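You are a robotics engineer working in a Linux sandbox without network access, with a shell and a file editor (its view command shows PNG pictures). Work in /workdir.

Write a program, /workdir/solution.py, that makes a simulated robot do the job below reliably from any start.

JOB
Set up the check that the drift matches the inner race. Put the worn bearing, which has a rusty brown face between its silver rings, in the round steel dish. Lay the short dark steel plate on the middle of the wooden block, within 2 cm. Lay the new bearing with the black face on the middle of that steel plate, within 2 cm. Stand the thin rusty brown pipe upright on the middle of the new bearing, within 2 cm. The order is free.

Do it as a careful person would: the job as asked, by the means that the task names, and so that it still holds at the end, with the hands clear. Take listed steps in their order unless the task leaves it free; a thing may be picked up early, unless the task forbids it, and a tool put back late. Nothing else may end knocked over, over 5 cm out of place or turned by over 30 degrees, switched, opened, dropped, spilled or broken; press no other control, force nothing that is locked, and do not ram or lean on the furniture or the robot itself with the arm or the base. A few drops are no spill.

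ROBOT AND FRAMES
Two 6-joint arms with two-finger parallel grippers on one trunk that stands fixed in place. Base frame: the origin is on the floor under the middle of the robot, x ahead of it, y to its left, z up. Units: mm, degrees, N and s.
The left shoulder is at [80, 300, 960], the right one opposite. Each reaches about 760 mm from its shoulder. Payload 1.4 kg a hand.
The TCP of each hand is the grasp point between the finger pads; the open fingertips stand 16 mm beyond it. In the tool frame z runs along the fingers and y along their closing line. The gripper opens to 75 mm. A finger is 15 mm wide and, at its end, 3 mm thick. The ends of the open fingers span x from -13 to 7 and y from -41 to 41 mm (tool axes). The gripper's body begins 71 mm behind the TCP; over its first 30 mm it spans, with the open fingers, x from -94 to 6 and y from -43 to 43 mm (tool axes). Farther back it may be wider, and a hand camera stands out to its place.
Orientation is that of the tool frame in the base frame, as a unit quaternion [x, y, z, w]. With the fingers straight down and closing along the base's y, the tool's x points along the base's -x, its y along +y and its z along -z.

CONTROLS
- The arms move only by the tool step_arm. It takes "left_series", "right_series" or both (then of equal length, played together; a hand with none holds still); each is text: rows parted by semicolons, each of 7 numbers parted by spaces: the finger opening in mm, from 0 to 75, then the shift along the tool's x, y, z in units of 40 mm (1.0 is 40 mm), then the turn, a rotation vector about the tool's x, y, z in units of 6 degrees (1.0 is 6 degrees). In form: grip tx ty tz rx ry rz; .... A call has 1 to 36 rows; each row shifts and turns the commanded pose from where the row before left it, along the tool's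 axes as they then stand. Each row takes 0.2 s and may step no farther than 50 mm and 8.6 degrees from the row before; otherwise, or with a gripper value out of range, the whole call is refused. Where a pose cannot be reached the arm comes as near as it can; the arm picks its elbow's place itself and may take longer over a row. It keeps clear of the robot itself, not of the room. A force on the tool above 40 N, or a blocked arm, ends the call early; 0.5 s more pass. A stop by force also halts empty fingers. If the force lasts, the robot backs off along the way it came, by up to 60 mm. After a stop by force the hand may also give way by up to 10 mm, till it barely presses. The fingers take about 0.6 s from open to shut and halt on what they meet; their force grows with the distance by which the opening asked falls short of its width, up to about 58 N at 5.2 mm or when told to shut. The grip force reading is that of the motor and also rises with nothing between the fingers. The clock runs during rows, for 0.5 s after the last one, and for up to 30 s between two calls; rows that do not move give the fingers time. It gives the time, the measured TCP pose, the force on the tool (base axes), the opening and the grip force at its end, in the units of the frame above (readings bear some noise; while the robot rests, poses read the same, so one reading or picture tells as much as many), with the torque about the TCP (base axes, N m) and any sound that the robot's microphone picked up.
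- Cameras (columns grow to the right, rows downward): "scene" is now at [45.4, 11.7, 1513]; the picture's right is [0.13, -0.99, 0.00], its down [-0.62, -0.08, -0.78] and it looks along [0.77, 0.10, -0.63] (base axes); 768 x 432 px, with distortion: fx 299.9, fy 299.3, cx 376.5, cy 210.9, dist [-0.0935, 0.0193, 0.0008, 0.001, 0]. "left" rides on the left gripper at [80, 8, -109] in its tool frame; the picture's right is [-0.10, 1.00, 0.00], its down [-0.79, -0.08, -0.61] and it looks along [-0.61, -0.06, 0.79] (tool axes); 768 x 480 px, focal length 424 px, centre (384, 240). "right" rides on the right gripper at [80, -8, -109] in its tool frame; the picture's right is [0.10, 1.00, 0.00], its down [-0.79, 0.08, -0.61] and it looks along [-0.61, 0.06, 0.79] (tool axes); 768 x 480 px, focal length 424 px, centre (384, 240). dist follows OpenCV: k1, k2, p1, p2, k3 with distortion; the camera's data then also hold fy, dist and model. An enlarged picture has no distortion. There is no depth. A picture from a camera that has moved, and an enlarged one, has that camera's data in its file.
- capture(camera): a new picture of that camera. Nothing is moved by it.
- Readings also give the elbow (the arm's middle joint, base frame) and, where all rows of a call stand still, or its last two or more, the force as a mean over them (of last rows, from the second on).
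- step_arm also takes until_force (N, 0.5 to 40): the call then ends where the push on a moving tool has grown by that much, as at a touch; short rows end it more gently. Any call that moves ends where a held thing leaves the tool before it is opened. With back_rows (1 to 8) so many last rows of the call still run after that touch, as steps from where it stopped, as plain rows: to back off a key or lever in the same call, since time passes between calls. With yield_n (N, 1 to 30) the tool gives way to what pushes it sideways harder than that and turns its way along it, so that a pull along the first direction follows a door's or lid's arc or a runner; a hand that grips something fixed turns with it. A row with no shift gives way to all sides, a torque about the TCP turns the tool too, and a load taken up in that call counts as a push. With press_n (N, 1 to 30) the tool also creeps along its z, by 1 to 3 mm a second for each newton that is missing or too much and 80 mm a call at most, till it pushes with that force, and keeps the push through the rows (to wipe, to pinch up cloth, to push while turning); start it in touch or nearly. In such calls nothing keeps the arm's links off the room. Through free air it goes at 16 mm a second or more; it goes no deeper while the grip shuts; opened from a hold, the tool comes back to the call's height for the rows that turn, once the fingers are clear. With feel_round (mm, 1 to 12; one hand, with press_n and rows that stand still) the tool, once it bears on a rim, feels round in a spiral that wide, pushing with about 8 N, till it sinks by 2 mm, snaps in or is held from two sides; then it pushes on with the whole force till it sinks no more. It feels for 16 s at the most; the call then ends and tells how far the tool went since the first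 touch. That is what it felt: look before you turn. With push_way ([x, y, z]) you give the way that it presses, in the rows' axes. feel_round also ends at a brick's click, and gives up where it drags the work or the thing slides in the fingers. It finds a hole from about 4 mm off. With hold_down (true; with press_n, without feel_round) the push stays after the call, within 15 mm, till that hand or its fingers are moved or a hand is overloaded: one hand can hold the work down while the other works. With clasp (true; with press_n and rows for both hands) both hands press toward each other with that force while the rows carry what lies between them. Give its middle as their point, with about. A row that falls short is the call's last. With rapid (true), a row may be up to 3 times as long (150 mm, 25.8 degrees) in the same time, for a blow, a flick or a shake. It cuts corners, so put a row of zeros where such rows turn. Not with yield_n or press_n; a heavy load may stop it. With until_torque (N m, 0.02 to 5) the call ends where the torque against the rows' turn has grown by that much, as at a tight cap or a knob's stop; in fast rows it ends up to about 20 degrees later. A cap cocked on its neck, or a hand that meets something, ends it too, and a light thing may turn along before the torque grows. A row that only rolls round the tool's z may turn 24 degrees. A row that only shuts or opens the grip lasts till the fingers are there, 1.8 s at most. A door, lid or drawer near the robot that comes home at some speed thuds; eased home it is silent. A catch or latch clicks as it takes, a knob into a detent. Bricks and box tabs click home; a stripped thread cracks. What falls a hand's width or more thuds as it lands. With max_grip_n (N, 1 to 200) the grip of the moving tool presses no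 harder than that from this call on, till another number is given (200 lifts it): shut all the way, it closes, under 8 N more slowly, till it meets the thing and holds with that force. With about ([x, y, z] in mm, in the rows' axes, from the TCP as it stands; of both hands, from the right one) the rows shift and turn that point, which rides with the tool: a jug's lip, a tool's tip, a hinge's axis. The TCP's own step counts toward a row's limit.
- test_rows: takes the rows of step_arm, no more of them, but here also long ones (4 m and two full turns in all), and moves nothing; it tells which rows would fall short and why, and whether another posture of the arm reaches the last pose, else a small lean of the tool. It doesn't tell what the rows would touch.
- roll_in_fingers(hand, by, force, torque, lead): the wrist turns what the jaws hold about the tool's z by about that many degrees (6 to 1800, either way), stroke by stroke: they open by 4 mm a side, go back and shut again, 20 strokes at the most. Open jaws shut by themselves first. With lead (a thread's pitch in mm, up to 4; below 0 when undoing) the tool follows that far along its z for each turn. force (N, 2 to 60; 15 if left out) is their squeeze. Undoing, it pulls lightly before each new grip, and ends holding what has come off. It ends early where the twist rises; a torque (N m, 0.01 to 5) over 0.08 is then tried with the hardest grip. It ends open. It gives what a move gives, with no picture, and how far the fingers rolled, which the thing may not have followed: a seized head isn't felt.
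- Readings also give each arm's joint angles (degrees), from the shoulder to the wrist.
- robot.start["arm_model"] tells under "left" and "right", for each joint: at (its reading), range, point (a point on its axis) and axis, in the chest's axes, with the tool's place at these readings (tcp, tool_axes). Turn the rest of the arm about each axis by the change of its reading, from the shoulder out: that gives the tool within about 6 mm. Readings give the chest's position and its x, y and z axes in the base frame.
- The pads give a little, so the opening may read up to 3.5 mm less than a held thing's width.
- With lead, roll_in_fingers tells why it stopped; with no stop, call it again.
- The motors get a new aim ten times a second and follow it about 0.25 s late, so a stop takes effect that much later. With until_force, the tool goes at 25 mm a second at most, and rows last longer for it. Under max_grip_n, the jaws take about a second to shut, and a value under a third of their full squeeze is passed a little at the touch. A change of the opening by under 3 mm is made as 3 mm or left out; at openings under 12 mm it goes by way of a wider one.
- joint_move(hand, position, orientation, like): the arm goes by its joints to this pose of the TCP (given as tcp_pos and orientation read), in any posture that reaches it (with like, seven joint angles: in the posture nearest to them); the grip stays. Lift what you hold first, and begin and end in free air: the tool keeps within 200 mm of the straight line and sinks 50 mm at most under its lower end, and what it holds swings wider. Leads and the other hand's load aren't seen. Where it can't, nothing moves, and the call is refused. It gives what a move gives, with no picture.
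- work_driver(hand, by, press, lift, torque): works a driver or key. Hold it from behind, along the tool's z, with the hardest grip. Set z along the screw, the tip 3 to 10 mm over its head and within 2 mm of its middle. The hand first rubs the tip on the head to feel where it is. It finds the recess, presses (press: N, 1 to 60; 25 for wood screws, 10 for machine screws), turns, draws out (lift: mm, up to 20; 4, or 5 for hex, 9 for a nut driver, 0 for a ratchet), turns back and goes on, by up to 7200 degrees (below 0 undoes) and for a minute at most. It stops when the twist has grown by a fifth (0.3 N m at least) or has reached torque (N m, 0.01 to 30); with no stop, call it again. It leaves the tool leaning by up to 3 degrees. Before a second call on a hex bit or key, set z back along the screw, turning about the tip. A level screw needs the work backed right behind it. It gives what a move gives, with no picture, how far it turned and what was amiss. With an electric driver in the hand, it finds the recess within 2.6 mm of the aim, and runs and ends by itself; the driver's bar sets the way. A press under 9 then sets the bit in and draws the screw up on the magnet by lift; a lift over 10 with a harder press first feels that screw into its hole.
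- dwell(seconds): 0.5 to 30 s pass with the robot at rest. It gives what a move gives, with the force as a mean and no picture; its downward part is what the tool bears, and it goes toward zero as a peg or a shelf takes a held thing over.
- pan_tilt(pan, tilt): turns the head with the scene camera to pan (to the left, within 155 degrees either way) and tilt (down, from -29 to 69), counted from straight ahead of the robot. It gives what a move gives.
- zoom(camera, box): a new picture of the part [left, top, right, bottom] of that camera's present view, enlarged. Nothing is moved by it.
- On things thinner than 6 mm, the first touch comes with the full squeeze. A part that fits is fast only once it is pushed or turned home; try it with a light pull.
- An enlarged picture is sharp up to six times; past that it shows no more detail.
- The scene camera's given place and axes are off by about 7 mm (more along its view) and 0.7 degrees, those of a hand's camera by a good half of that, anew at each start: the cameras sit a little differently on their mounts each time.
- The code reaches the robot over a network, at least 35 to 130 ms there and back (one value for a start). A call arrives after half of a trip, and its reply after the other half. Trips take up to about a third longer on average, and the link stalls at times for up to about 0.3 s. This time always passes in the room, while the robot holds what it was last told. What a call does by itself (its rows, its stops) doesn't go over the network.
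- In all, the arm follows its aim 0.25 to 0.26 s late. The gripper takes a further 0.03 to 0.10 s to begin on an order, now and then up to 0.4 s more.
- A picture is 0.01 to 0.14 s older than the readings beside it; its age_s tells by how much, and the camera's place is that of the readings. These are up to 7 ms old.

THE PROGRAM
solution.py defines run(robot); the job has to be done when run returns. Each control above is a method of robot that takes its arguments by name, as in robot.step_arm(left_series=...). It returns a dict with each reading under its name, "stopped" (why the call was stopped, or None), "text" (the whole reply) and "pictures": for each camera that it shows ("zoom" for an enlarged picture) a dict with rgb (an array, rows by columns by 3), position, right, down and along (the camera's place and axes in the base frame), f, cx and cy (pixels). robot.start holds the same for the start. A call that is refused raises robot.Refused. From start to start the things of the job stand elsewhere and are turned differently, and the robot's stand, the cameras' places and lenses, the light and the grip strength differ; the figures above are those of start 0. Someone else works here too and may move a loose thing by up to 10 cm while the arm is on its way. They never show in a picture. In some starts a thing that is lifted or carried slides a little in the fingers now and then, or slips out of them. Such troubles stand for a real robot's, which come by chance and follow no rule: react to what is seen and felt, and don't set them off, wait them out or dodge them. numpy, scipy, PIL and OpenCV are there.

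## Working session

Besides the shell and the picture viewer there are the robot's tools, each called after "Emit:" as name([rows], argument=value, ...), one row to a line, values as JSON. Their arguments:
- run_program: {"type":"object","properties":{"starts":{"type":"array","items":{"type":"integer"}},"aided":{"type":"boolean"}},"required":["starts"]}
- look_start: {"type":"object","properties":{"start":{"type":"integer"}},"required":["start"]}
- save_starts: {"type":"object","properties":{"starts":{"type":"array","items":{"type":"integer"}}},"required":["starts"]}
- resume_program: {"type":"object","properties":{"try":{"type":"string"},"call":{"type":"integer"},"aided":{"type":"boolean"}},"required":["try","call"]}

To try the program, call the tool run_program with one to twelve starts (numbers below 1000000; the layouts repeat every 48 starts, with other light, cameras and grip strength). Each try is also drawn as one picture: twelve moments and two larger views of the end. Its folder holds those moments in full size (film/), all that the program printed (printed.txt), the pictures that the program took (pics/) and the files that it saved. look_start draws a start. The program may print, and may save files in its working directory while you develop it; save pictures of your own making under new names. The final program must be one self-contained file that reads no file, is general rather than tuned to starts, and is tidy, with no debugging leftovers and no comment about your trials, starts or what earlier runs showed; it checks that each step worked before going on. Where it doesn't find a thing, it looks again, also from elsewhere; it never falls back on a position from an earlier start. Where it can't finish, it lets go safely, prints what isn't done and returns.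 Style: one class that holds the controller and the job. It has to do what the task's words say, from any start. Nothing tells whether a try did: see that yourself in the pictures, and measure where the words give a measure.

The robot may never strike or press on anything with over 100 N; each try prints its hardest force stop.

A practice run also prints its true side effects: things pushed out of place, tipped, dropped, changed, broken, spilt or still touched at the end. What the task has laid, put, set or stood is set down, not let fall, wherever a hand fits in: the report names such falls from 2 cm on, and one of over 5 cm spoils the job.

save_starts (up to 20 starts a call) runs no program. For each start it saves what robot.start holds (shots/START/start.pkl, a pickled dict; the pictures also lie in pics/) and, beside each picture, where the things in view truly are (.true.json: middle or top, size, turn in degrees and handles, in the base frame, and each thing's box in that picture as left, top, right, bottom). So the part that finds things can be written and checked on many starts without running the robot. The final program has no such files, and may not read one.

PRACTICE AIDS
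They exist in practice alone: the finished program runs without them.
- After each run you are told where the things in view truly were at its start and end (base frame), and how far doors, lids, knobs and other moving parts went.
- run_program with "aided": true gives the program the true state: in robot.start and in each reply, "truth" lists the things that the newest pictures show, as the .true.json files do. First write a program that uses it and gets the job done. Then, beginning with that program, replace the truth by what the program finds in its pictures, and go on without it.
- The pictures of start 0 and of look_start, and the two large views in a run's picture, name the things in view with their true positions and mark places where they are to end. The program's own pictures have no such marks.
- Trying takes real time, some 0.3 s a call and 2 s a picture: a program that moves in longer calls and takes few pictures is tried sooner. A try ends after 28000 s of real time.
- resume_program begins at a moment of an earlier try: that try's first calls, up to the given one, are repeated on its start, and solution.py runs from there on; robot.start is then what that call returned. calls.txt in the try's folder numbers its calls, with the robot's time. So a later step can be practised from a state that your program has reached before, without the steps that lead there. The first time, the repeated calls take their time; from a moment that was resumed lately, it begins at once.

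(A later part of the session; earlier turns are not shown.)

```bash
cd /workdir && cat src/a_head.py src/b_vision.py
```

```text
"""Drift check: worn bearing into the dish; plate, new bearing and pipe stacked on the block.

Poses are 4x4 matrices in the base frame (mm, degrees). The scene camera maps the bench by
fitting each thing's outline to its pictures; a hand camera then tells where its hand truly is
in that map before anything is touched. After each move the bench is mapped anew.
"""
from collections import Counter
from contextlib import suppress
from functools import cache
from itertools import product
from types import SimpleNamespace

import cv2
import numpy as np
from scipy.spatial.transform import Rotation

HANDS = ("left", "right")
BENCH, BENCH_THICK = 860.0, 40.0  # the bench top's height and thickness
NEAR_SIDE, FAR_SIDE, TILE = 330, 1020, 280  # the scene camera's tiles: x range and half width
HEAD_TILT = 48
ROUNDING = 7  # things with rounded edges look as if the scene camera stood that much higher
SIDE_BOX = [176, 110, 592, 370]  # the part of a hand's picture that shows between its fingers

NAMES = ("block", "dish", "plate", "new", "worn", "pipe")  # what can bear a thing comes before it
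BOXES, BEARINGS = ("block", "plate"), ("new", "worn")
ROUND = ("dish", "pipe", *BEARINGS)
GOAL = {"plate": "block", "new": "plate", "worn": "dish", "pipe": "new"}
# Half sizes along each thing's own axes. The pipe's z points to its flared, struck head.
HALF = {"block": (50, 45, 19), "plate": (42.5, 19, 6), "new": (20, 20, 6), "worn": (20, 20, 6),
        "dish": (74, 74, 21), "pipe": (12, 12, 67.5)}
# The least and the most of each face's redness and brightness beside the bench (logarithms).
COLOURS = {"block": ((-1, 1), (0.2, 2)), "plate": ((0.03, 0.2), (-0.8, 0.2)),
           "pipe": ((0.06, 0.4), (-1.6, 0)), "new": ((-1, -0.04), (-2, 2)),
           "worn": ((0.08, 1), (-2, 2))}
# The least share of its outline at which a thing counts as seen: on the bench, and from near by.
FOUND, CLEAR = {**dict.fromkeys(NAMES, 0.33), "pipe": 0.41}, 0.35

# How a fallen thing may lean, or stand on edge: its turns about its own y and x axes.
TUMBLES = {"plate": [(tilt, 0) for tilt in (15, 30, 45, 90)]
                    + [(0, tilt) for tilt in (20, 40, 65, 90)],
           "pipe": [(tilt, 0) for tilt in (60, 70, 80, 100, 110, 120)],
           **dict.fromkeys(BEARINGS, [(tilt, 0) for tilt in (20, 40, 65, 90, 115)])}

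DISH_FLOOR = 14  # how high above the bench the dish bears a thing
# How far a thing may have slid (mm) and turned (degrees) in the fingers, in the tool's axes.
SLIDE = {"plate": (4, 1, 4, 1, 4, 1), "pipe": (6, 1, 4, 1, 4, 1), "new": (3, 1, 3, 0, 0, 0),
         "worn": (3, 1, 3, 0, 0, 0)}
# How far off the middle (mm) and how tilted (degrees) a thing may be set down, for more reach.
LEEWAY = {"plate": (8, 6), "new": (8, 10), "worn": (25, 10), "pipe": (1.5, 1)}
REGRASP = 10  # the cost of laying a thing down to take it anew
MOST_MOVES = 9  # how often one thing is moved before it is given up

PARK = np.array([-35.0, -5, 105, 45, 90, 0])  # joints; swung out of the scene camera's view
WAIT = np.array([-11.0, 38, 58, 45, 90, 0])  # the same with a load: low, and over the bench
SHOULDER = np.array([0.0, 1, 0, 0, 0, 0])  # a turn of the shoulder alone lowers the hand
PIPE_SAG = np.array([0.0, 0, 0, 1.5, 0, 0])  # how far the pipe's weight bends the wrist
STRAIGHT_ELBOW = 20.0  # near this reading the arm is stretched
PINCH = np.array([0.0, 0, 11])  # where the fingertips hold a thing (tool axes)
TIPS = np.array([(7, -2, 17.5), (7, 2, 17.5), (-9, -2, 17), (-9, 2, 17)])  # the shut tips' corners
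PLAY = 6  # how far each open finger stands from the thing that it is to take
# A finger's outer and inner outline, as its hand's camera sees them (tool axes, from its pad).
FINGER_EDGES = (((6, 0, 16), (6, 1.5, 16), (6, 3.2, 8), (6, 5.6, -8), (6, 8, -16), (6, 12.2, -26),
                 (6, 18.1, -40), (6, 22.9, -52)),
                ((0, 0, 17), (-8, 0, 15.2), (-16, 0, 8), (-30, 0, -19)))


class DriftCheck:
    """The controller of both arms, and the job."""

    def __init__(self, robot):
        self.robot = robot
        self.now = robot.start
        self.arms = [self.read_arm(hand) for hand in HANDS]
        self.things = {}
        self.edge = None
        self.bench_colour = None
        self.scene, self.scene_offset = None, 0.0
        self.random = np.random.default_rng(0)
        self.moves, self.mishaps, self.fallen, self.busy_with = Counter(), Counter(), set(), None

    def note(self, *what):
        pass

    # ---------------------------------------------------------------- geometry

    @staticmethod
    def pose(axes=np.eye(3), place=(0, 0, 0)):
        """Poses from axes (..., 3, 3) and places (..., 3)."""
        axes, place = np.asarray(axes, float), np.asarray(place, float)
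        out = np.zeros(np.broadcast_shapes(axes.shape[:-2], place.shape[:-1]) + (4, 4))
        out[..., :3, :3], out[..., :3, 3], out[..., 3, 3] = axes, place, 1
        return out

    @staticmethod
    def turn(order, *angles):
        """Rotation matrices for turns about the moving axes named in order."""
        angles = np.stack(np.broadcast_arrays(*angles), -1)
        turns = Rotation.from_euler(order, angles.reshape(-1, len(order)), degrees=True)
        return turns.as_matrix().reshape(*angles.shape[:-1], 3, 3)

    @classmethod
    def tool_axes(cls, heading, lean, roll=0):
        """Fingers down, leant toward heading with the camera behind, then rolled."""
        return cls.turn("ZYZ", heading, 180 - np.asarray(lean), roll)

    @classmethod
    def nudged(cls, pose, steps, pivot):
        """A pose after small steps (..., 6): a shift, and a rotation vector about pivot."""
        spin = Rotation.from_rotvec(steps[..., 3:], degrees=True).as_matrix()
        return cls.pose(spin, pivot - spin @ pivot + steps[..., :3]) @ pose

    @staticmethod
    def apply(pose, points):
        """Points (n, 3) carried by poses (..., 4, 4)."""
        return points @ np.swapaxes(pose[..., :3, :3], -1, -2) + pose[..., None, :3, 3]

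    @staticmethod
    def grid(*values):
        """Every combination of the values, as one flat array for each."""
        return [a.ravel() for a in np.meshgrid(*[np.asarray(v, float) for v in values])]

    @staticmethod
    def heading(vector):
        return np.degrees(np.arctan2(vector[..., 1], vector[..., 0]))

    def place(self, name):
        return self.things[name][:3, 3]

    def distance(self, name, points):
        """How far points lie outside a mapped thing (below 0 inside); of the dish, its wall."""
        local = (points - self.place(name)) @ self.things[name][:3, :3]
        radius = np.hypot(local[..., 0], local[..., 1])
        if name in BOXES:
            over = np.abs(local) - HALF[name]
        elif name == "dish":
            from_wall = np.abs(radius - 67 - local[..., 2] / 3) - 3
            over = np.stack([from_wall, np.abs(local[..., 2]) - HALF[name][2]], -1)
        else:
            over = np.stack([radius, np.abs(local[..., 2])], -1) - HALF[name][1:]
        return np.linalg.norm(np.maximum(over, 0), axis=-1) + np.minimum(over.max(-1), 0)

    @staticmethod
    def hull(name):
        """Points on the outside of a thing, in its own axes."""
        a, b, c = HALF[name]
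        if name in BOXES:
            return np.array(list(product(np.linspace(-a, a, 5), (-b, 0, b), (-c, c))))
        return np.array([(a * np.cos(t), b * np.sin(t), z) for t in np.arange(8) * np.pi / 4
                         for z in np.linspace(-c, c, 2 + int(c // 12))])

    @staticmethod
    def hand_points(opening):
        """Points on the outside of the fingers, and of the rest of the hand (tool axes)."""
        fingers = [(x, side * (opening / 2 + y), z)
                   for z, thick, width in ((16, 3, 15), (6, 4, 23), (-6, 6, 30), (-17, 9, 40),
                                           (-28, 13.5, 50), (-40, 19, 62), (-55, 25, 80),
                                           (-72, 32, 100))
                   for x in np.linspace(6, 6 - width, 2 + width // 20)
                   for y in (0, thick) for side in (-1, 1)]
        body = product((6, -27, -60, -94), (-50, -17, 17, 50), (-71, -100))
        wrist = product((-10, -44, -78), (-30, 30), (-130, -165, -200))
        rod = product((0, 20, 40, 60), (-10, 10), (-113, -125))
        camera = [(x, y, z) for x, z in ((104, -120), (89, -101), (70, -116), (85, -135))
                  for y in (-20, 0, 20)]
        return np.array(fingers), np.array([*body, *wrist, *rod, *camera], float)

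    # ---------------------------------------------------------------- kinematics

    def read_arm(self, hand):
        """An arm's model in the base frame, with all that is kept track of for it."""
        model = self.now["arm_model"][hand]
        real = np.linalg.norm(model["axis"], axis=1) > 0.5
        chest = self.pose(np.transpose(self.now["chest axes"]), self.now["chest position"])
        axes = np.array(model["axis"])[real] @ chest[:3, :3].T
        tool = Rotation.from_matrix(np.transpose(model["tool_axes"])).as_matrix()
        read = self.pose(Rotation.from_quat(self.now[hand + "_orientation"]).as_matrix(),
                         self.now[hand + "_tcp_pos"])
        return SimpleNamespace(
            hand=hand, real=real, at=np.array(model["at"])[real],
            range=np.array(model["range"])[real], axes=axes / np.linalg.norm(axes, axis=1)[:, None],
            points=self.apply(chest, np.array(model["point"])[real]),
            tool=chest @ self.pose(tool, model["tcp"]),
            mount=np.linalg.inv(read) @ self.view_of(self.now["pictures"][hand]).pose,
            mount_errors=[], errors=[], twist=np.eye(3), shift=np.zeros(3),
            opening=75.0, held=None, hold=None, onto=None, tries=0)

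    def joints(self, arm):
        return np.array(self.now[arm.hand + "_joint angles"])[arm.real]

    def forward(self, arm, joints, with_axes=False):
        """The tool's pose, as the motors would read it, at joints (..., 6)."""
        chain, points, axes = self.pose(), [], []
        for i, (axis, point) in enumerate(zip(arm.axes, arm.points)):
            angle = np.radians(joints[..., i] - arm.at[i])[..., None, None]
            cross = np.cross(np.eye(3), axis)
            spin = np.eye(3) + np.sin(angle) * cross + (1 - np.cos(angle)) * (cross @ cross)
            chain = chain @ self.pose(spin, point - spin @ point)
            points.append(chain[..., :3, :3] @ point + chain[..., :3, 3])
            axes.append(chain[..., :3, :3] @ axis)
        tool = chain @ arm.tool
        return (tool, np.stack(points, -2), np.stack(axes, -2)) if with_axes else tool

    def true_pose(self, arm, joints=None):
        """The tool's pose in the map, with the error that a camera last measured."""
        tool = self.forward(arm, self.joints(arm) if joints is None else joints)
        return self.pose(tool[..., :3, :3] @ arm.twist, tool[..., :3, 3] + arm.shift)

    def seen_at(self, arm, tool):
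        """Take note that the tool truly stands at this pose of the map."""
        read = self.forward(arm, self.joints(arm))
        arm.twist, arm.shift = read[:3, :3].T @ tool[:3, :3], tool[:3, 3] - read[:3, 3]
        arm.errors.insert(0, (self.joints(arm), arm.twist, arm.shift))

    def step_toward(self, arm, joints, poses, damping):
        """Steps of joints (n, 6) toward poses of the map, and the miss (mm; 3.5 to a degree)."""
        tool, points, lines = self.forward(arm, joints, with_axes=True)
        axes = tool[:, :3, :3] @ arm.twist
        swing = Rotation.from_matrix(poses[:, :3, :3] @ axes.swapaxes(1, 2))
        miss = np.hstack([poses[:, :3, 3] - arm.shift - tool[:, :3, 3], 200 * swing.as_rotvec()])
        slope = np.concatenate([np.cross(lines, tool[:, None, :3, 3] - points), 200 * lines], 2)
        normal = slope @ slope.swapaxes(1, 2) + damping ** 2 * np.eye(6)
        return np.degrees(np.linalg.solve(normal, slope @ miss[..., None])[..., 0]), miss

    def inverse(self, arm, poses):
        """Joints for poses (n, 4, 4) of the map, and the degrees to spare (below 0: no reach)."""
        wrists = self.apply(poses, np.array([[-44, 0, -170]]))[:, 0] - arm.shift - arm.points[0]
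        joints = np.tile([0.0, 35, 75, 30, 90, 0], (len(poses), 1))
        joints[:, 0] = self.heading(wrists) * arm.axes[0, 2]
        spare = np.full(len(poses), -1.0)
        open_ = np.flatnonzero(np.linalg.norm(wrists, axis=1) < 640)
        for _ in range(20):
            if not len(open_):
                break
            step, miss = self.step_toward(arm, joints[open_], poses[open_], 10)
            joints[open_] += step / np.maximum(1, np.abs(step).max(1, keepdims=True) / 25)
            there = np.linalg.norm(miss, axis=1) < 0.5
            spare[open_[there]], open_ = np.inf, open_[~there]
        limits = np.minimum(joints - arm.range[:, 0], arm.range[:, 1] - joints).min(1)
        return joints, np.min([spare, limits, joints[:, 2] - STRAIGHT_ELBOW], 0)

    # ---------------------------------------------------------------- moving

    def play(self, arm, rows, **options):
        """Run rows of shifts and turns; raise where the call is stopped."""
        for first in range(0, len(rows), 36):
            text = ";".join(" ".join(f"{v:.4f}" for v in (arm.opening, *row))
                            for row in rows[first:first + 36])
            self.now = self.robot.step_arm(**{arm.hand + "_series": text}, **options)
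            if self.now["stopped"]:
                raise RuntimeError(f"the {arm.hand} arm was stopped: {self.now['stopped']}")

    def follow(self, arm, path, pace, **options):
        """Go along a path of joints, easing in and out, at about pace (mm a row)."""
        tools = self.forward(arm, path)
        steps = np.linalg.inv(tools[:-1]) @ tools[1:]
        effort = np.maximum(np.linalg.norm(steps[:, :3, 3], axis=1) / pace,
                            np.degrees(Rotation.from_matrix(steps[:, :3, :3]).magnitude()) / 5)
        effort = np.r_[0, np.cumsum(effort + 1e-9)]
        time = np.linspace(0, 1, 2 + int(1.3 * effort[-1]))
        share = 0.6 * time + 0.2 * (1 - np.cos(np.pi * time))
        path = np.transpose([np.interp(share * effort[-1], effort, joint) for joint in path.T])
        tools = self.forward(arm, path)
        steps = np.linalg.inv(tools[:-1]) @ tools[1:]
        turns = Rotation.from_matrix(steps[:, :3, :3]).as_rotvec(degrees=True)
        self.play(arm, np.hstack([steps[:, :3, 3] / 40, turns / 6]), **options)

    def move(self, arm, goal, pace=10, **options):
        self.follow(arm, np.linspace(self.joints(arm), goal, 12), pace, **options)

    def raised(self, arm, joints, height):
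        """Joints with the hand that much higher, by the shoulder alone."""
        reach = np.linalg.norm((self.forward(arm, joints)[:3, 3] - arm.points[1])[:2])
        return joints - np.degrees(height / reach) * SHOULDER

    def lift(self, arm, height, pace=8):
        """Ask the shoulder for that much more height; return how much the hand has gained."""
        before = self.true_pose(arm)[2, 3]
        self.move(arm, self.raised(arm, self.joints(arm), height), pace)
        return self.true_pose(arm)[2, 3] - before

    def rise(self, arm, height):
        """Gain about that much height, against the load and the shoulder's friction."""
        for _ in range(3):
            if height > 5:
                height -= self.lift(arm, height + 12)

    def settle(self, arm, pose, within, tries=5):
        """Correct the soft arm until the tool stands at a pose of the map, within (x, y, z)."""
        too_high = []
        for _ in range(tries):
            step, miss = self.step_toward(arm, self.joints(arm)[None], pose[None], 60)
            if (np.abs(miss[0]) < (*within, 3.5, 3.5, 3.5)).all():
                break
            too_high.append(-miss[0, 2])
            self.note("settle", too_high)
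            if sum(too_high[1:]) > 42:
                raise RuntimeError(f"the {arm.hand} hand is held up")
            self.move(arm, self.joints(arm) + step[0], 6)

    def travel(self, arm, goal, pace=25):
        """Go to joints through free air, arching as high as the things on the way need.

        After a long way, the arm's error is taken to be the one seen in the nearest posture."""
        time = np.linspace(0, 1, 41)[:, None]
        start = self.joints(arm)
        share = np.clip((time - 0.1) / 0.8, 0, 1)
        arch = np.minimum(1, np.minimum(time, 1 - time) / 0.1)
        line = start + (goal - start) * share
        arched = [line - lift * arch * SHOULDER for lift in (0, 1.5, 3, 5, 8, 12, 17, 24)]
        from_ends = np.linalg.norm(self.forward(arm, line)[:, None, :3, 3]
                                   - self.forward(arm, line[[0, -1]])[:, :3, 3], axis=2).min(1)
        for path in arched:
            room = self.room(arm, self.true_pose(arm, path), arm.opening, bench=True)
            wanted = np.minimum(25, min(room[0], room[-1]) - 1 + 0.3 * from_ends)
            if (room >= wanted).all():
                break
        self.follow(arm, path, pace)
        if arm.errors and np.abs(goal - start).max() > 35:
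            _, arm.twist, arm.shift = min(arm.errors, key=lambda seen: np.abs(seen[0] - goal).sum())

    def grip(self, arm, opening, force=200):
        """Set the fingers and return the gap that they come to."""
        arm.opening = float(opening)
        self.play(arm, np.zeros((2 if force == 200 else 5, 6)), max_grip_n=force)
        return self.gap(arm)

    def park(self, arm):
        """Take a hand out of the scene camera's view."""
        goal = WAIT if arm.held else PARK
        if np.abs(self.joints(arm) - goal).max() > 8:
            self.travel(arm, goal)

    # ---------------------------------------------------------------- pictures

    @staticmethod
    def edge_map(tone, faint=0.035):
        """Per pixel, how clear an edge is there, times the cosine and sine of twice its angle.

        An edge as weak as faint counts half."""
        across, down = (cv2.Sobel(tone, -1, *order, scale=1 / 8).reshape(*tone.shape[:2], -1)
                        for order in ((1, 0), (0, 1)))
        edges = np.dstack([(across ** 2 - down ** 2).mean(2), (2 * across * down).mean(2)])
        strength = np.sqrt((across ** 2 + down ** 2).mean(2))[..., None]
        return edges / ((strength + 1e-6) * (strength + faint))

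    def view_of(self, picture):
        """A picture with its camera and its edges; the edges of rust aren't fooled by shadows."""
        axes = np.stack([picture["right"], picture["down"], picture["along"]], 1)
        rgb = np.asarray(picture["rgb"], np.float32)
        tone = np.log(cv2.GaussianBlur(rgb, (0, 0), 0.7) + 25)
        edges = self.edge_map(tone)
        redness = np.log(cv2.GaussianBlur(rgb, (0, 0), 1) + 8) @ np.float32([2, -1, -1])
        return SimpleNamespace(
            pose=self.pose(Rotation.from_matrix(axes).as_matrix(), picture["position"]), rgb=rgb,
            f=picture["f"], centre=np.array([picture["cx"], picture["cy"]]), tone=tone, edges=edges,
            rust=0.5 * edges + 0.7 * self.edge_map(redness), blurred={},
            seen=np.ones(rgb.shape[:2], np.float32))

    @staticmethod
    def pixels(view, points):
        """Where points, in the camera's axes, lie in its picture."""
        return view.f * points[..., :2] / np.maximum(points[..., 2:], 1) + view.centre

    @staticmethod
    def sample(image, pixels):
        """The image's values at pixels (m, n, 2); zero outside it."""
        return cv2.remap(image, pixels.astype(np.float32), None, cv2.INTER_LINEAR)

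    @staticmethod
    @cache
    def outline(name):
        """Points on a thing's edges: place, direction, and the normals of the two faces there."""
        rows = []
        x, y, z = np.eye(3)

        def line(start, end, first, second):
            start, way = np.array(start, float), np.subtract(end, start)
            count = 2 + int(np.linalg.norm(way) / 9)
            rows.extend((start + way * (i + 0.5) / count, way / count, first, second)
                        for i in range(count))

        def circle(radius, height, face, wall):
            count = 16 + int(radius / 3)
            for t in np.arange(count) * 2 * np.pi / count:
                out = x * np.cos(t) + y * np.sin(t)
                way = np.cross(z, out) * 2 * np.pi * radius / count
                rows.append((radius * out + height * z, way, face * z, wall * out))

        if name == "finger":
            for edge in FINGER_EDGES:
                for start, end in zip(edge, edge[1:]):
                    line(start, end, x, -z)
        elif name == "bench":
            for depth in (0, BENCH_THICK):
                line((0, -240, -depth), (0, 240, -depth), -x, z)
        elif name in BOXES:
            for turn, one, two in product(range(3), (-1, 1), (-1, 1)):
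                way, first, second = np.roll(np.eye(3), turn, 0) * [[1], [one], [two]]
                line((first + second - way) * HALF[name], (first + second + way) * HALF[name],
                     first, second)
        elif name == "dish":
            circle(74, 21, 1, 0)
            circle(68, -19, 0, -1)
            circle(66, -21, 0, 1)
        elif name == "pipe":
            for side, radius in ((-1, 12), (1, 14)):
                line((0, 12 * side, -67.5), (0, 12 * side, 60), x, x)
                line((0, 12.3 * side, 61), (0, 14 * side, 66.5), x, x)
                circle(radius, 67.5 * side, side, 1)
                circle(8.5, 67.5 * side, side, 0)
        else:
            for radius in (8.6, 11.7, 17.2, 19.8):
                circle(radius, 6, 1, 0)
            circle(20, -6, 0, 1)
        return np.array(rows).transpose(1, 0, 2)

    def mask(self, view, points, border=5):
        """Leave out the part of a picture that a body covers (points in the camera's axes)."""
        corners = cv2.convexHull(self.pixels(view, points).clip(-5000, 5000).astype(np.int32))
        cv2.fillConvexPoly(view.seen, corners, 0)
        cv2.polylines(view.seen, [corners], True, 0, border)
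        view.blurred.clear()

    @staticmethod
    def copy_of(view):
        return SimpleNamespace(**{**vars(view), "seen": view.seen.copy(), "blurred": {}})

    def edges_in(self, view, name, poses):
        """For poses of a thing in the camera's axes: its edges' ends in pixels, and which show."""
        eye = -np.einsum("mi,mij->mj", poses[:, :3, 3], poses[:, :3, :3])
        if name in ROUND:
            spin = self.turn("Z", self.heading(eye))
            poses, eye = poses @ self.pose(spin), np.einsum("mi,mij->mj", eye, spin)
        places, ways, *normals = self.outline(name)
        facing = np.maximum(*[eye @ normal.T - (places * normal).sum(1) for normal in normals]) > 0
        poses = poses.astype(np.float32)
        starts, ends = (self.pixels(view, self.apply(poses, (places + side * ways).astype("f")))
                        for side in (-0.5, 0.5))
        return starts, ends, facing

    def match(self, view, name, poses, blur=0):
        """For poses of a thing in the camera's axes: pixels of outline on edges, and in view."""
        kind = (name == "pipe", blur)
        if kind not in view.blurred:
            edges = (view.rust if name == "pipe" else view.edges) * view.seen[..., None]
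            edges = cv2.GaussianBlur(edges, (0, 0), blur) * (1 + 0.6 * blur) if blur else edges
            view.blurred[kind] = np.dstack([edges, view.seen]).astype(np.float32)
        starts, ends, facing = self.edges_in(view, name, poses)
        found = self.sample(view.blurred[kind], (starts + ends) / 2)
        right, down = np.moveaxis(ends - starts, -1, 0)
        length = np.hypot(right, down) + 1e-6
        along = found[..., 0] * (down ** 2 - right ** 2) - 2 * found[..., 1] * right * down
        return (along / length * facing).sum(1), (length * found[..., 2] * facing).sum(1)

    def clearness(self, view, name, poses, blur=0):
        """The share, about 0 to 0.8, of a thing's outline that shows at poses in the map."""
        on_edges, in_view = self.match(view, name, np.linalg.inv(view.pose) @ poses, blur)
        return on_edges / (in_view + 60)

    def search(self, score, spread, blurs, count=200, start=0):
        """The step, of about the given spread, that scores best as the picture is sharpened."""
        spread = np.asarray(spread, float)
        middle, scatter = start + np.zeros(len(spread)), np.eye(len(spread))
        for blur in np.repeat(blurs, 3):
            tries = self.random.multivariate_normal(middle, scatter, count).clip(-3.5, 3.5)
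            tries[0] = middle
            merit = score(tries * spread, blur) - 0.004 * (tries ** 2 * (spread > 0)).sum(1)
            best = tries[np.argsort(-merit)[:count // 10]]
            scatter = 0.2 * scatter + 0.8 * (best - middle).T @ (best - middle) / len(best)
            middle = best[:len(best) // 2].mean(0)
        return middle * spread

    def best_search(self, score, spread, blurs, rounds=1):
        """The best step of several searches, and its score. Later rounds begin at random."""
        steps = np.array([self.search(score, spread, blurs[skip:], 250,
                                      (number > 0) * self.random.normal(size=len(spread)))
                          for number in range(rounds) for skip in (0, 0, 1, 2)])
        scores = score(steps, 0)
        return steps[np.argmax(scores)], scores.max()
```

```bash
cd /workdir && cat src/c_hand.py src/d_scene.py
```

```text
    # ---------------------------------------------------------------- the hand cameras

    def hand_view(self, arm, box=None):
        """A picture from the hand, placed by its own fingers, which are then masked out."""
        if box:
            view = self.view_of(self.robot.zoom(camera=arm.hand, box=box)["pictures"]["zoom"])
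        else:
            view = self.view_of(self.robot.capture(camera=arm.hand)["pictures"][arm.hand])
        gap = self.gap(arm)
        if not arm.held and not box and len(arm.mount_errors) < 5:
            fingers = [self.pose(np.diag([1, side, 1]), (0, side * gap / 2, 0)) for side in (-1, 1)]

            def score(steps, blur):
                tool = np.linalg.inv(self.pose(place=steps) @ arm.mount)
                on_edges, in_view = np.sum([self.match(view, "finger", tool @ finger, blur)
                                            for finger in fingers], 0)
                return on_edges / in_view

            arm.mount_errors.append(self.search(score, (4, 4, 4), (8, 4, 2, 1, 0)))
        view.mount = self.pose(place=np.median(arm.mount_errors, 0)) @ arm.mount
        view.pose = self.true_pose(arm) @ view.mount
        self.mask_hand(view, arm, np.array(list(product((8, -94), (-75, 75), (-64, -72)))))
        return view

    def mask_hand(self, view, arm, body):
        """Leave a hand's fingers, and these points of its body, out of a picture."""
        fingers = self.hand_points(self.gap(arm))[0]
        for part in (fingers[fingers[:, 1] > 0], fingers[fingers[:, 1] < 0], body):
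            self.mask(view, self.apply(np.linalg.inv(view.pose) @ self.true_pose(arm), part))

    def look_at(self, arm, point, back, height):
        """A picture from a hand held that far before a point and that high, placed in the map."""
        toward = point - arm.points[0]
        reach = np.linalg.norm(toward[:2])
        place = arm.points[0] + toward * min(reach - back, 500) / reach
        place[2] = BENCH + height
        joints, _ = self.inverse(arm, self.pose(self.tool_axes([self.heading(toward)], 28), place))
        self.travel(arm, joints[0])
        view = self.hand_view(arm)
        if self.things:
            nearest = min(self.things, key=lambda name: np.linalg.norm(self.place(name) - point))
            self.locate(arm, view, nearest, 1.3)
        view.middle, view.sharper = point[1], False
        view.bench = self.bench_in(view)
        return view

    def locate(self, arm, picture, target, doubt):
        """Correct the hand's place in the map from its picture; return whether the target showed.

        All things near by are fitted together, with the map stretched a little if need be."""
        pivot, view = self.place(target), self.copy_of(picture)
        names = [name for name in self.things if np.linalg.norm(self.place(name) - pivot) < 230]
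        for holder in self.arms:
            if holder.held:
                load = np.linalg.inv(view.pose) @ self.true_pose(holder) @ holder.hold
                self.mask(view, self.apply(load, self.hull(holder.held) * 1.05))

        def score(steps, blur):
            into_camera, total = np.linalg.inv(self.nudged(view.pose, steps[:, :6], pivot)), 0
            for name in names:
                stretch = self.pose(place=steps[:, 6:] * (self.place(name) - pivot))
                poses = into_camera @ stretch @ self.things[name]
                on_edges, in_view = self.match(view, name, poses, blur)
                total = total + (1 if name == target else 0.4) * on_edges / (in_view + 150)
            return total

        spread = (*(doubt * np.array([12, 12, 8, 2.5, 2.5, 2.5])), 0.015, 0.012, 0)
        blurs, rounds = ((8, 5, 3, 2, 1, 0, 0), 3) if doubt > 0.5 else ((4, 2, 1, 0, 0), 1)
        step, _ = self.best_search(score, spread, blurs, rounds)
        view.pose = self.nudged(view.pose, step[:6], pivot)
        seen = self.refine(view, target, self.things[target], 2)
        clear = self.clearness(view, target, seen[None])[0]
        if clear < CLEAR - (0 if doubt > 0.5 else 0.07):
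            self.note("located", arm, view, target, clear)
            return False
        picture.pose, self.things[target] = view.pose, seen
        self.seen_at(arm, view.pose @ np.linalg.inv(view.mount))
        self.note("located", arm, view, target, clear)
        return True

    def hold_score(self, arm, views, pivot):
        """A function that tells how clearly pictures show a held thing after steps about pivot."""
        def score(steps, blur):
            poses = tool @ self.nudged(arm.hold, steps, pivot)
            return np.mean([self.clearness(view, arm.held, poses, blur) for view in views], 0)

        tool = self.true_pose(arm)
        return score

    def see_hold(self, arm, view):
        """Measure how the hand holds its thing. A small change may be noise, and counts in part."""
        middle, slide = arm.hold[:3, 3], SLIDE[arm.held]
        score = self.hold_score(arm, [view], middle)
        step, clear = self.best_search(score, slide, (6, 3, 1.5, 0, 0))
        step *= np.clip(np.linalg.norm(step / np.maximum(slide, 2)) / 2, 0.5, 1)
        self.note("hold", arm, [view], step, clear, middle)
        if clear > 0.27:
            arm.hold = self.nudged(arm.hold, step, middle)

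    def see_lean(self, arm, views):
        """Measure how the upright pipe is held, from its own hand and from the side.

        Above the fingers only a sliver of it shows, so every lean about its foot is tried."""
        foot = arm.hold[:3, 3] - HALF["pipe"][2] * arm.hold[:3, 2]
        score = self.hold_score(arm, views, foot)
        lean, shift = self.grid(np.arange(-12, 12.1, 0.3), np.arange(-2.5, 2.6, 0.5))
        across = np.cross((0, 1, 0), arm.hold[:3, 2])
        steps = np.c_[np.outer(shift, across), np.outer(lean, (0, 1, 0))]
        steps += self.best_search(score, SLIDE["pipe"], (6, 3, 1.5, 0, 0))[0]
        step = steps[np.argmax(score(steps, 0))]
        step += self.search(lambda more, blur: score(step + more, blur),
                            (1, 0.5, 1, 0.5, 0.3, 0.5), (0, 0))
        self.note("hold", arm, views, step, score(step[None], 0)[0], foot)
        if score(step[None], 0)[0] > 0.27:
            arm.hold = self.nudged(arm.hold, step, foot)

    def watch(self, helper, arm):
        """Bring the free hand to where it sees the stack from the side; return whether it does."""
        aside, back, height = self.grid(range(40, 91, 10), range(220, 421, 40), (150, 180))
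        heading = self.heading(self.true_pose(arm)[:3, 2]) - np.sign(helper.points[0, 1]) * aside
        places = self.place("new") - self.turn("Z", heading)[:, :, 0] * back[:, None]
        places[:, 2] = BENCH + height
        joints, cost = self.rate(helper, self.pose(self.tool_axes(heading, 33), places), 75, ())
        if not np.isfinite(cost).any():
            return False
        helper.opening = 75.0
        self.travel(helper, joints[np.argmin(cost + back / 15 - aside / 3)])
        return self.locate(helper, self.hand_view(helper), "block", 1.3)

    def side_view(self, helper, arm):
        """The watching hand's picture, placed by the new bearing; or None, if that doesn't show.

        Only its strong edges count for the pipe, which is nearly as dark as the fingers on it."""
        view, bearing = self.hand_view(helper, SIDE_BOX), self.things["new"]
        masked = self.copy_of(view)
        self.mask_hand(masked, arm, self.hand_points(0)[1])
        if not self.locate(helper, masked, "new", 0.3):
            return None
        view.pose = self.pose(place=(bearing - self.things["new"])[:3, 3]) @ masked.pose
        view.rust, self.things["new"] = 3 * self.edge_map(view.tone, 0.4), bearing
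        return view

    # ---------------------------------------------------------------- the scene camera

    def scene_view(self, middle, half):
        """An enlarged picture of the box with that middle and those half sizes."""
        camera = self.scene
        eye = np.add(camera["position"], (0, 0, self.scene_offset))
        corners = middle + np.array(list(product((-1, 1), repeat=3))) * half - eye
        lens = np.diag([camera["f"], camera["fy"], 1.0])
        lens[:2, 2] = camera["cx"], camera["cy"]
        local = corners @ np.transpose([camera["right"], camera["down"], camera["along"]])
        pixels = cv2.projectPoints(local, np.zeros(3), np.zeros(3), lens,
                                   np.array(camera["dist"], float))[0][:, 0]
        pixels = np.clip(pixels, 0, camera["rgb"].shape[1::-1])
        box = [*np.floor(pixels.min(0)), *np.ceil(pixels.max(0))]
        reply = self.robot.zoom(camera="scene", box=[int(side) for side in box])
        view = self.view_of(reply["pictures"]["zoom"])
        view.pose[2, 3] += self.scene_offset
        view.middle, view.bench, view.sharper = middle[1], self.bench_colour, True
        return view

    def tiles(self, near_side):
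        """Two enlarged pictures of the bench, deep enough to show the pipe on its stack."""
        return [self.scene_view(np.array([(near_side + FAR_SIDE) / 2, y, BENCH]),
                                ((FAR_SIDE - near_side) / 2, TILE, 0)) for y in (-200, 240)]

    def floor(self, name, x, y):
        """The height at which a thing is borne there: by the bench, or by a mapped thing."""
        floor = np.full(x.shape, BENCH)
        for other in NAMES[:NAMES.index(name)]:
            if other in self.things and {name, other} != set(BEARINGS):
                level = self.place(other)[2]
                points = np.stack([x, y, np.full(x.shape, level)], -1)
                if other == "dish":
                    over = np.linalg.norm(points - self.place(other), axis=-1) < 70
                else:
                    over = self.distance(other, points) < 0
                top = BENCH + DISH_FLOOR if other == "dish" else level + HALF[other][2]
                floor = np.where(over, np.maximum(floor, top), floor)
        return floor

    def resting(self, name, x, y, yaw, upright=False, floor=None):
        """Poses of a thing that lies flat there; the pipe may stand upright instead."""
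        x, y, yaw = np.broadcast_arrays(x, y, yaw)
        floor = self.floor(name, x, y) if floor is None else np.full(x.shape, floor)
        lying = name == "pipe" and not upright
        tilt, height = (89, HALF[name][0] + 1) if lying else (0, HALF[name][2])
        return self.pose(self.turn("ZY", yaw, tilt), np.stack([x, y, floor + height], -1))

    def tumbled(self, name, x, y, axes):
        """The poses there, with these axes, in which a thing stands on edge or leans on one."""
        hull = self.hull(name) @ axes.T
        low = hull[np.argmin(hull[:, 2])]
        z = self.floor(name, x + low[0], y + low[1]) - low[2]
        poses = self.pose(axes, np.stack([x, y, z], -1))
        if abs(axes[2, 2]) < 0.01:
            return poses
        gap = np.full(x.shape, np.inf)
        for other in self.things:
            gap = np.minimum(gap, self.distance(other, poses[:, None, :3, 3] + hull).min(1))
        return poses[(gap > -4) & (gap < 10)]

    @staticmethod
    def is_tumbled(name, pose):
        """Whether a thing at this pose neither lies flat nor stands upright."""
        return pose[2, 2] < 0.995 and (name != "pipe" or abs(pose[2, 2]) > 0.05)

    def at_rest(self, name, pose):
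        """The resting pose that a thing comes to from about this one."""
        upright = name != "pipe" or abs(pose[2, 2]) > 0.7
        yaw = self.heading(pose[:3, 0 if upright else 2])
        return self.resting(name, *pose[:2, 3], yaw, upright)

    def colour(self, view, name, poses):
        """How red and how bright a thing's face is at these poses, beside the bench."""
        if name in BOXES:
            face = np.array(list(product((-0.85, -0.6, 0.6, 0.85), (-0.8, 0.8), (1,)))) * HALF[name]
        elif name == "pipe":
            face = np.outer(np.linspace(-55, 55, 13), (0, 0, 1))
        else:
            face = np.array([(14.5 * np.cos(t), 14.5 * np.sin(t), 6) for t in np.arange(24) / 3.82])
        pixels = self.pixels(view, self.apply(np.linalg.inv(view.pose) @ poses, face))
        red, green, _ = np.log((self.sample(view.rgb, pixels) + 5) / view.bench).T
        return np.median(red - green, 0), np.median(green, 0)

    def merit(self, view, name, poses, blur):
        """How well poses of a thing fit a picture: by its outline and by its colour."""
        merit = self.clearness(view, name, poses, blur)
        if name in COLOURS:
            for value, (low, high) in zip(self.colour(view, name, poses), COLOURS[name]):
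                merit = merit - np.clip(3 * np.maximum(low - value, value - high), 0, 0.3)
        return merit

    def refine(self, view, name, pose, doubt=5):
        """The pose near this one, and on the same ground, whose outline fits a picture best."""
        def score(steps, blur):
            return self.clearness(view, name, self.nudged(pose, steps, foot), blur)

        points = self.apply(pose, self.hull(name))
        foot = points[points[:, 2] < points[:, 2].min() + 3].mean(0)
        tilt, turn = self.is_tumbled(name, pose), name in BOXES or pose[2, 2] < 0.995
        spread = doubt * np.array([1, 1, 0, tilt, tilt, turn])
        return self.nudged(pose, self.search(score, spread, (3, 1.5, 0), 100 + 100 * tilt), foot)

    def hides(self, name, view, points, margin):
        """Whether a mapped thing comes within margin of a camera's lines of sight to points."""
        ways = view.pose[:3, 3] - points
        ways /= np.linalg.norm(ways, axis=-1, keepdims=True)
        sights = points + np.multiply.outer(np.arange(25, 90, 5), ways)
        return self.distance(name, sights).min(0) < margin

    def judge(self, view, name, pose):
        """The merit of a refined pose (0 where mapped things are in its way), and that pose.

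        Edges don't count for it where a mapped thing would hide them."""
        pose, bare = self.refine(view, name, pose), self.copy_of(view)
        body = np.vstack([self.apply(pose, self.hull(name)), pose[:3, 3]])
        for other in self.things.keys() - {name}:
            hidden = self.hides(other, view, body, -3)
            if (other == "block" and hidden[-1]) or self.distance(other, body).min() < -4:
                return 0, pose
            if other != "dish" and hidden.any():
                cover = np.linalg.inv(view.pose) @ self.things[other]
                self.mask(bare, self.apply(cover, self.hull(other)), 1)
        bare.edges, bare.rust = (edges * bare.seen[..., None] for edges in (view.edges, view.rust))
        bare.seen = view.seen
        return self.merit(bare, name, pose[None], 0)[0], pose

    def hunt(self, view, name, tumbled=False):
        """The likeliest poses of a thing in a picture of the bench, each with its merit."""
        step = 4 if name in BEARINGS else 7
        x, y = self.grid(self.edge + np.arange(8, 310, step),
                         view.middle + np.arange(-TILE + 20, TILE - 20, step))
        if tumbled:
            sets = [self.tumbled(name, x, y, self.turn("ZYX", yaw, *tilt))
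                    for yaw in range(0, 360, 12) for tilt in TUMBLES[name]]
        else:
            yaws = range(0, 180, {"block": 15, "plate": 12, "pipe": 9}.get(name, 180))
            sets = [self.resting(name, x, y, yaw) for yaw in yaws]
            sets += [self.resting(name, x, y, 0, upright=True)] if name == "pipe" else []
        sets = [poses for poses in sets if len(poses)]
        if not sets:
            return []
        merits = np.concatenate([self.merit(view, name, poses, 3) for poses in sets])
        poses, found = np.concatenate(sets), []
        for _ in range(8 if tumbled else 5):
            best = poses[np.argmax(merits)]
            alike = poses[:, :3, 2] @ best[:3, 2] > 0.97 if tumbled else True
            merits[alike & (np.linalg.norm(poses[:, :3, 3] - best[:3, 3], axis=1) < 18)] = -1
            found.append(self.judge(view, name, best))
        return found

    def find_edge(self, tiles):
        """Find where the bench begins, and its colour.

        The edge may show a little askew. Of two such edges, the nearer is that of a shelf below."""
        x, yaw = self.grid(np.arange(NEAR_SIDE, NEAR_SIDE + 310), np.arange(-2, 2.1, 0.25))
        edges = self.pose(self.turn("Z", yaw), np.outer(x, (1, 0, 0)) + (0, 0, BENCH))
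        merit = sum(self.clearness(view, "bench", edges @ self.pose(place=(0, view.middle, 0)), 1)
                    for view in tiles)
        self.edge = x[np.argmax(merit + x / 400)]
        self.bench_colour = np.mean([self.bench_in(view) for view in tiles], 0)

    def bench_in(self, view):
        """The bench's colour in a picture."""
        points = np.transpose(self.grid(self.edge + np.arange(20, 220, 10),
                                        view.middle + np.arange(-240, 240, 10), [BENCH]))
        pixels = self.pixels(view, self.apply(np.linalg.inv(view.pose), points))[None]
        return np.median(self.sample(view.rgb, pixels)[self.sample(view.seen, pixels) > 0.9], 0) + 5

    def unexplained(self, view, name, before):
        """A picture without the edges of mapped things, and without what lay on this one."""
        view = self.copy_of(view)
        into_camera = np.linalg.inv(view.pose)
        for other, pose in self.things.items():
            starts, ends, facing = self.edges_in(view, other, (into_camera @ pose)[None])
            lines = np.stack([starts[facing], ends[facing]], 1).clip(-5000, 5000)
            cv2.polylines(view.seen, lines.round().astype(np.int32), False, 0, 3)
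        for other in NAMES[NAMES.index(name) + 1:]:
            if other in before and other != "dish":
                self.mask(view, self.apply(into_camera @ before[other], self.hull(other)), 1)
        return view

    def look_closer(self, view, pose):
        """The merit and pose of the pipe from a closer picture, which also tells its ends apart."""
        pose = pose if self.is_tumbled("pipe", pose) else self.at_rest("pipe", pose)
        if view.sharper:
            view = self.scene_view(pose[:3, 3], np.abs(pose[:3, 2]) * 55 + 35)
        ends = [pose] if pose[2, 2] > 0.7 else [pose, pose @ self.pose(self.turn("X", 180))]
        return max((self.judge(view, "pipe", end) for end in ends), key=lambda pair: pair[0])

    def likeliest(self, name, found):
        """The merit and pose of the best find. The pipe's best two are looked at more closely.

        Upright pipes in one line of sight look alike; the one on the new bearing is likelier."""
        def rank(find):
            below = find[1][:3, 3] - (0, 0, HALF[name][2] + 2)
            stacked = name == "pipe" and "new" in self.things and self.distance("new", below) < 0
            return find[0] + (0.1 if stacked else 0)

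        found = sorted(found, key=rank, reverse=True)
        if name == "pipe":
            apart = [np.linalg.norm((pose - found[0][1])[:3, 3]) > 8 for _, pose, _ in found]
            found = [self.look_closer(found[i][2], found[i][1]) for i in {0, np.argmax(apart)}]
        return max(found, key=rank)[:2]

    def find(self, views, name, before):
        """Put a thing on the map if these pictures show it; before is the last map."""
        views = [self.unexplained(view, name, before) for view in views]
        found = [(*pair, view) for view in views for pair in self.hunt(view, name)]
        if name in before:
            covered = any(np.linalg.norm((pose - before[name])[:2, 3]) < 20
                          for other, pose in before.items() if GOAL.get(other) == name)
            for view in views:
                merit, pose = self.judge(view, name, self.at_rest(name, before[name]))
                found.append((merit + (0.1 if covered else 0.04), pose, view))
        merit, pose = self.likeliest(name, found)
        self.note("found", name, merit, pose)
        pose, least = self.at_rest(name, pose), FOUND[name]
        if name in before and before[name][2, 3] - pose[2, 3] > 20:
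            self.fallen.add(name)
        if name in GOAL and self.moves[name] and merit < (0.6 if name in self.fallen else least):
            found = [(*pair, view) for view in views for pair in self.hunt(view, name, True)]
            clear, tumbled = self.likeliest(name, found) if found else (0, None)
            self.note("tumbled", name, clear, *(tumbled[:3, [3, 2]].T if found else ()))
            if clear - 0.1 > max(merit, least):
                merit, pose = clear - 0.1, tumbled
        if merit > least:
            self.things[name] = pose
        return name in self.things

    def draw_map(self, sources, before):
        """Map each thing from the first of these sets of pictures that shows it."""
        self.things = {}
        for name in self.missing():
            any(self.find(views, name, before) for views in sources)

    def aim_scene(self):
        """Turn the scene camera to the bench, and correct its height by how large things look."""
        self.now = self.robot.pan_tilt(pan=0, tilt=HEAD_TILT)
        self.scene = self.robot.capture(camera="scene")["pictures"]["scene"]
        self.find_edge(self.tiles(NEAR_SIDE))
        tiles, eye = self.tiles(self.edge - 40), np.array(self.scene["position"])
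        self.draw_map([tiles], {})
        offsets = np.arange(-32, 45, 4)
        fit = np.zeros(len(offsets))
        for view, (name, pose) in product(tiles, self.things.items()):
            sight = pose[:3, 3] - eye
            poses = self.pose(place=np.outer(-offsets, sight / sight[2])) @ pose
            poses = np.array([self.refine(view, name, pose, 2) for pose in poses])
            fit += self.clearness(view, name, poses)
        self.scene_offset = np.average(offsets, weights=np.exp((fit - fit.max()) / 0.03)) - ROUNDING
        self.edge += (self.edge - eye[0]) * self.scene_offset / (eye[2] - BENCH)
        self.things = {}
        self.note("offset", self.scene_offset)

    def survey(self):
        """Map the bench anew; the free hands look for what the scene camera doesn't show."""
        for arm in self.arms:
            self.park(arm)
        if self.edge is None:
            self.aim_scene()
        tiles, before = self.tiles(self.edge - 40), self.things
        self.draw_map([tiles], before)
        self.note("survey", tiles)
        if self.missing():
            views = []
            for arm in self.arms:
                for part in () if arm.held else (1.3, 0):
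                    point = np.array([self.edge + 120, part * arm.points[0, 1], BENCH])
                    views.append(self.look_at(arm, point, 210, 250))
                self.park(arm)
            self.draw_map([tiles, views], before)
            self.note("survey", views)

    def missing(self):
        """The things that are neither on the map nor in a hand."""
        held = [arm.held for arm in self.arms]
        return [name for name in NAMES if name not in self.things and name not in held]
```

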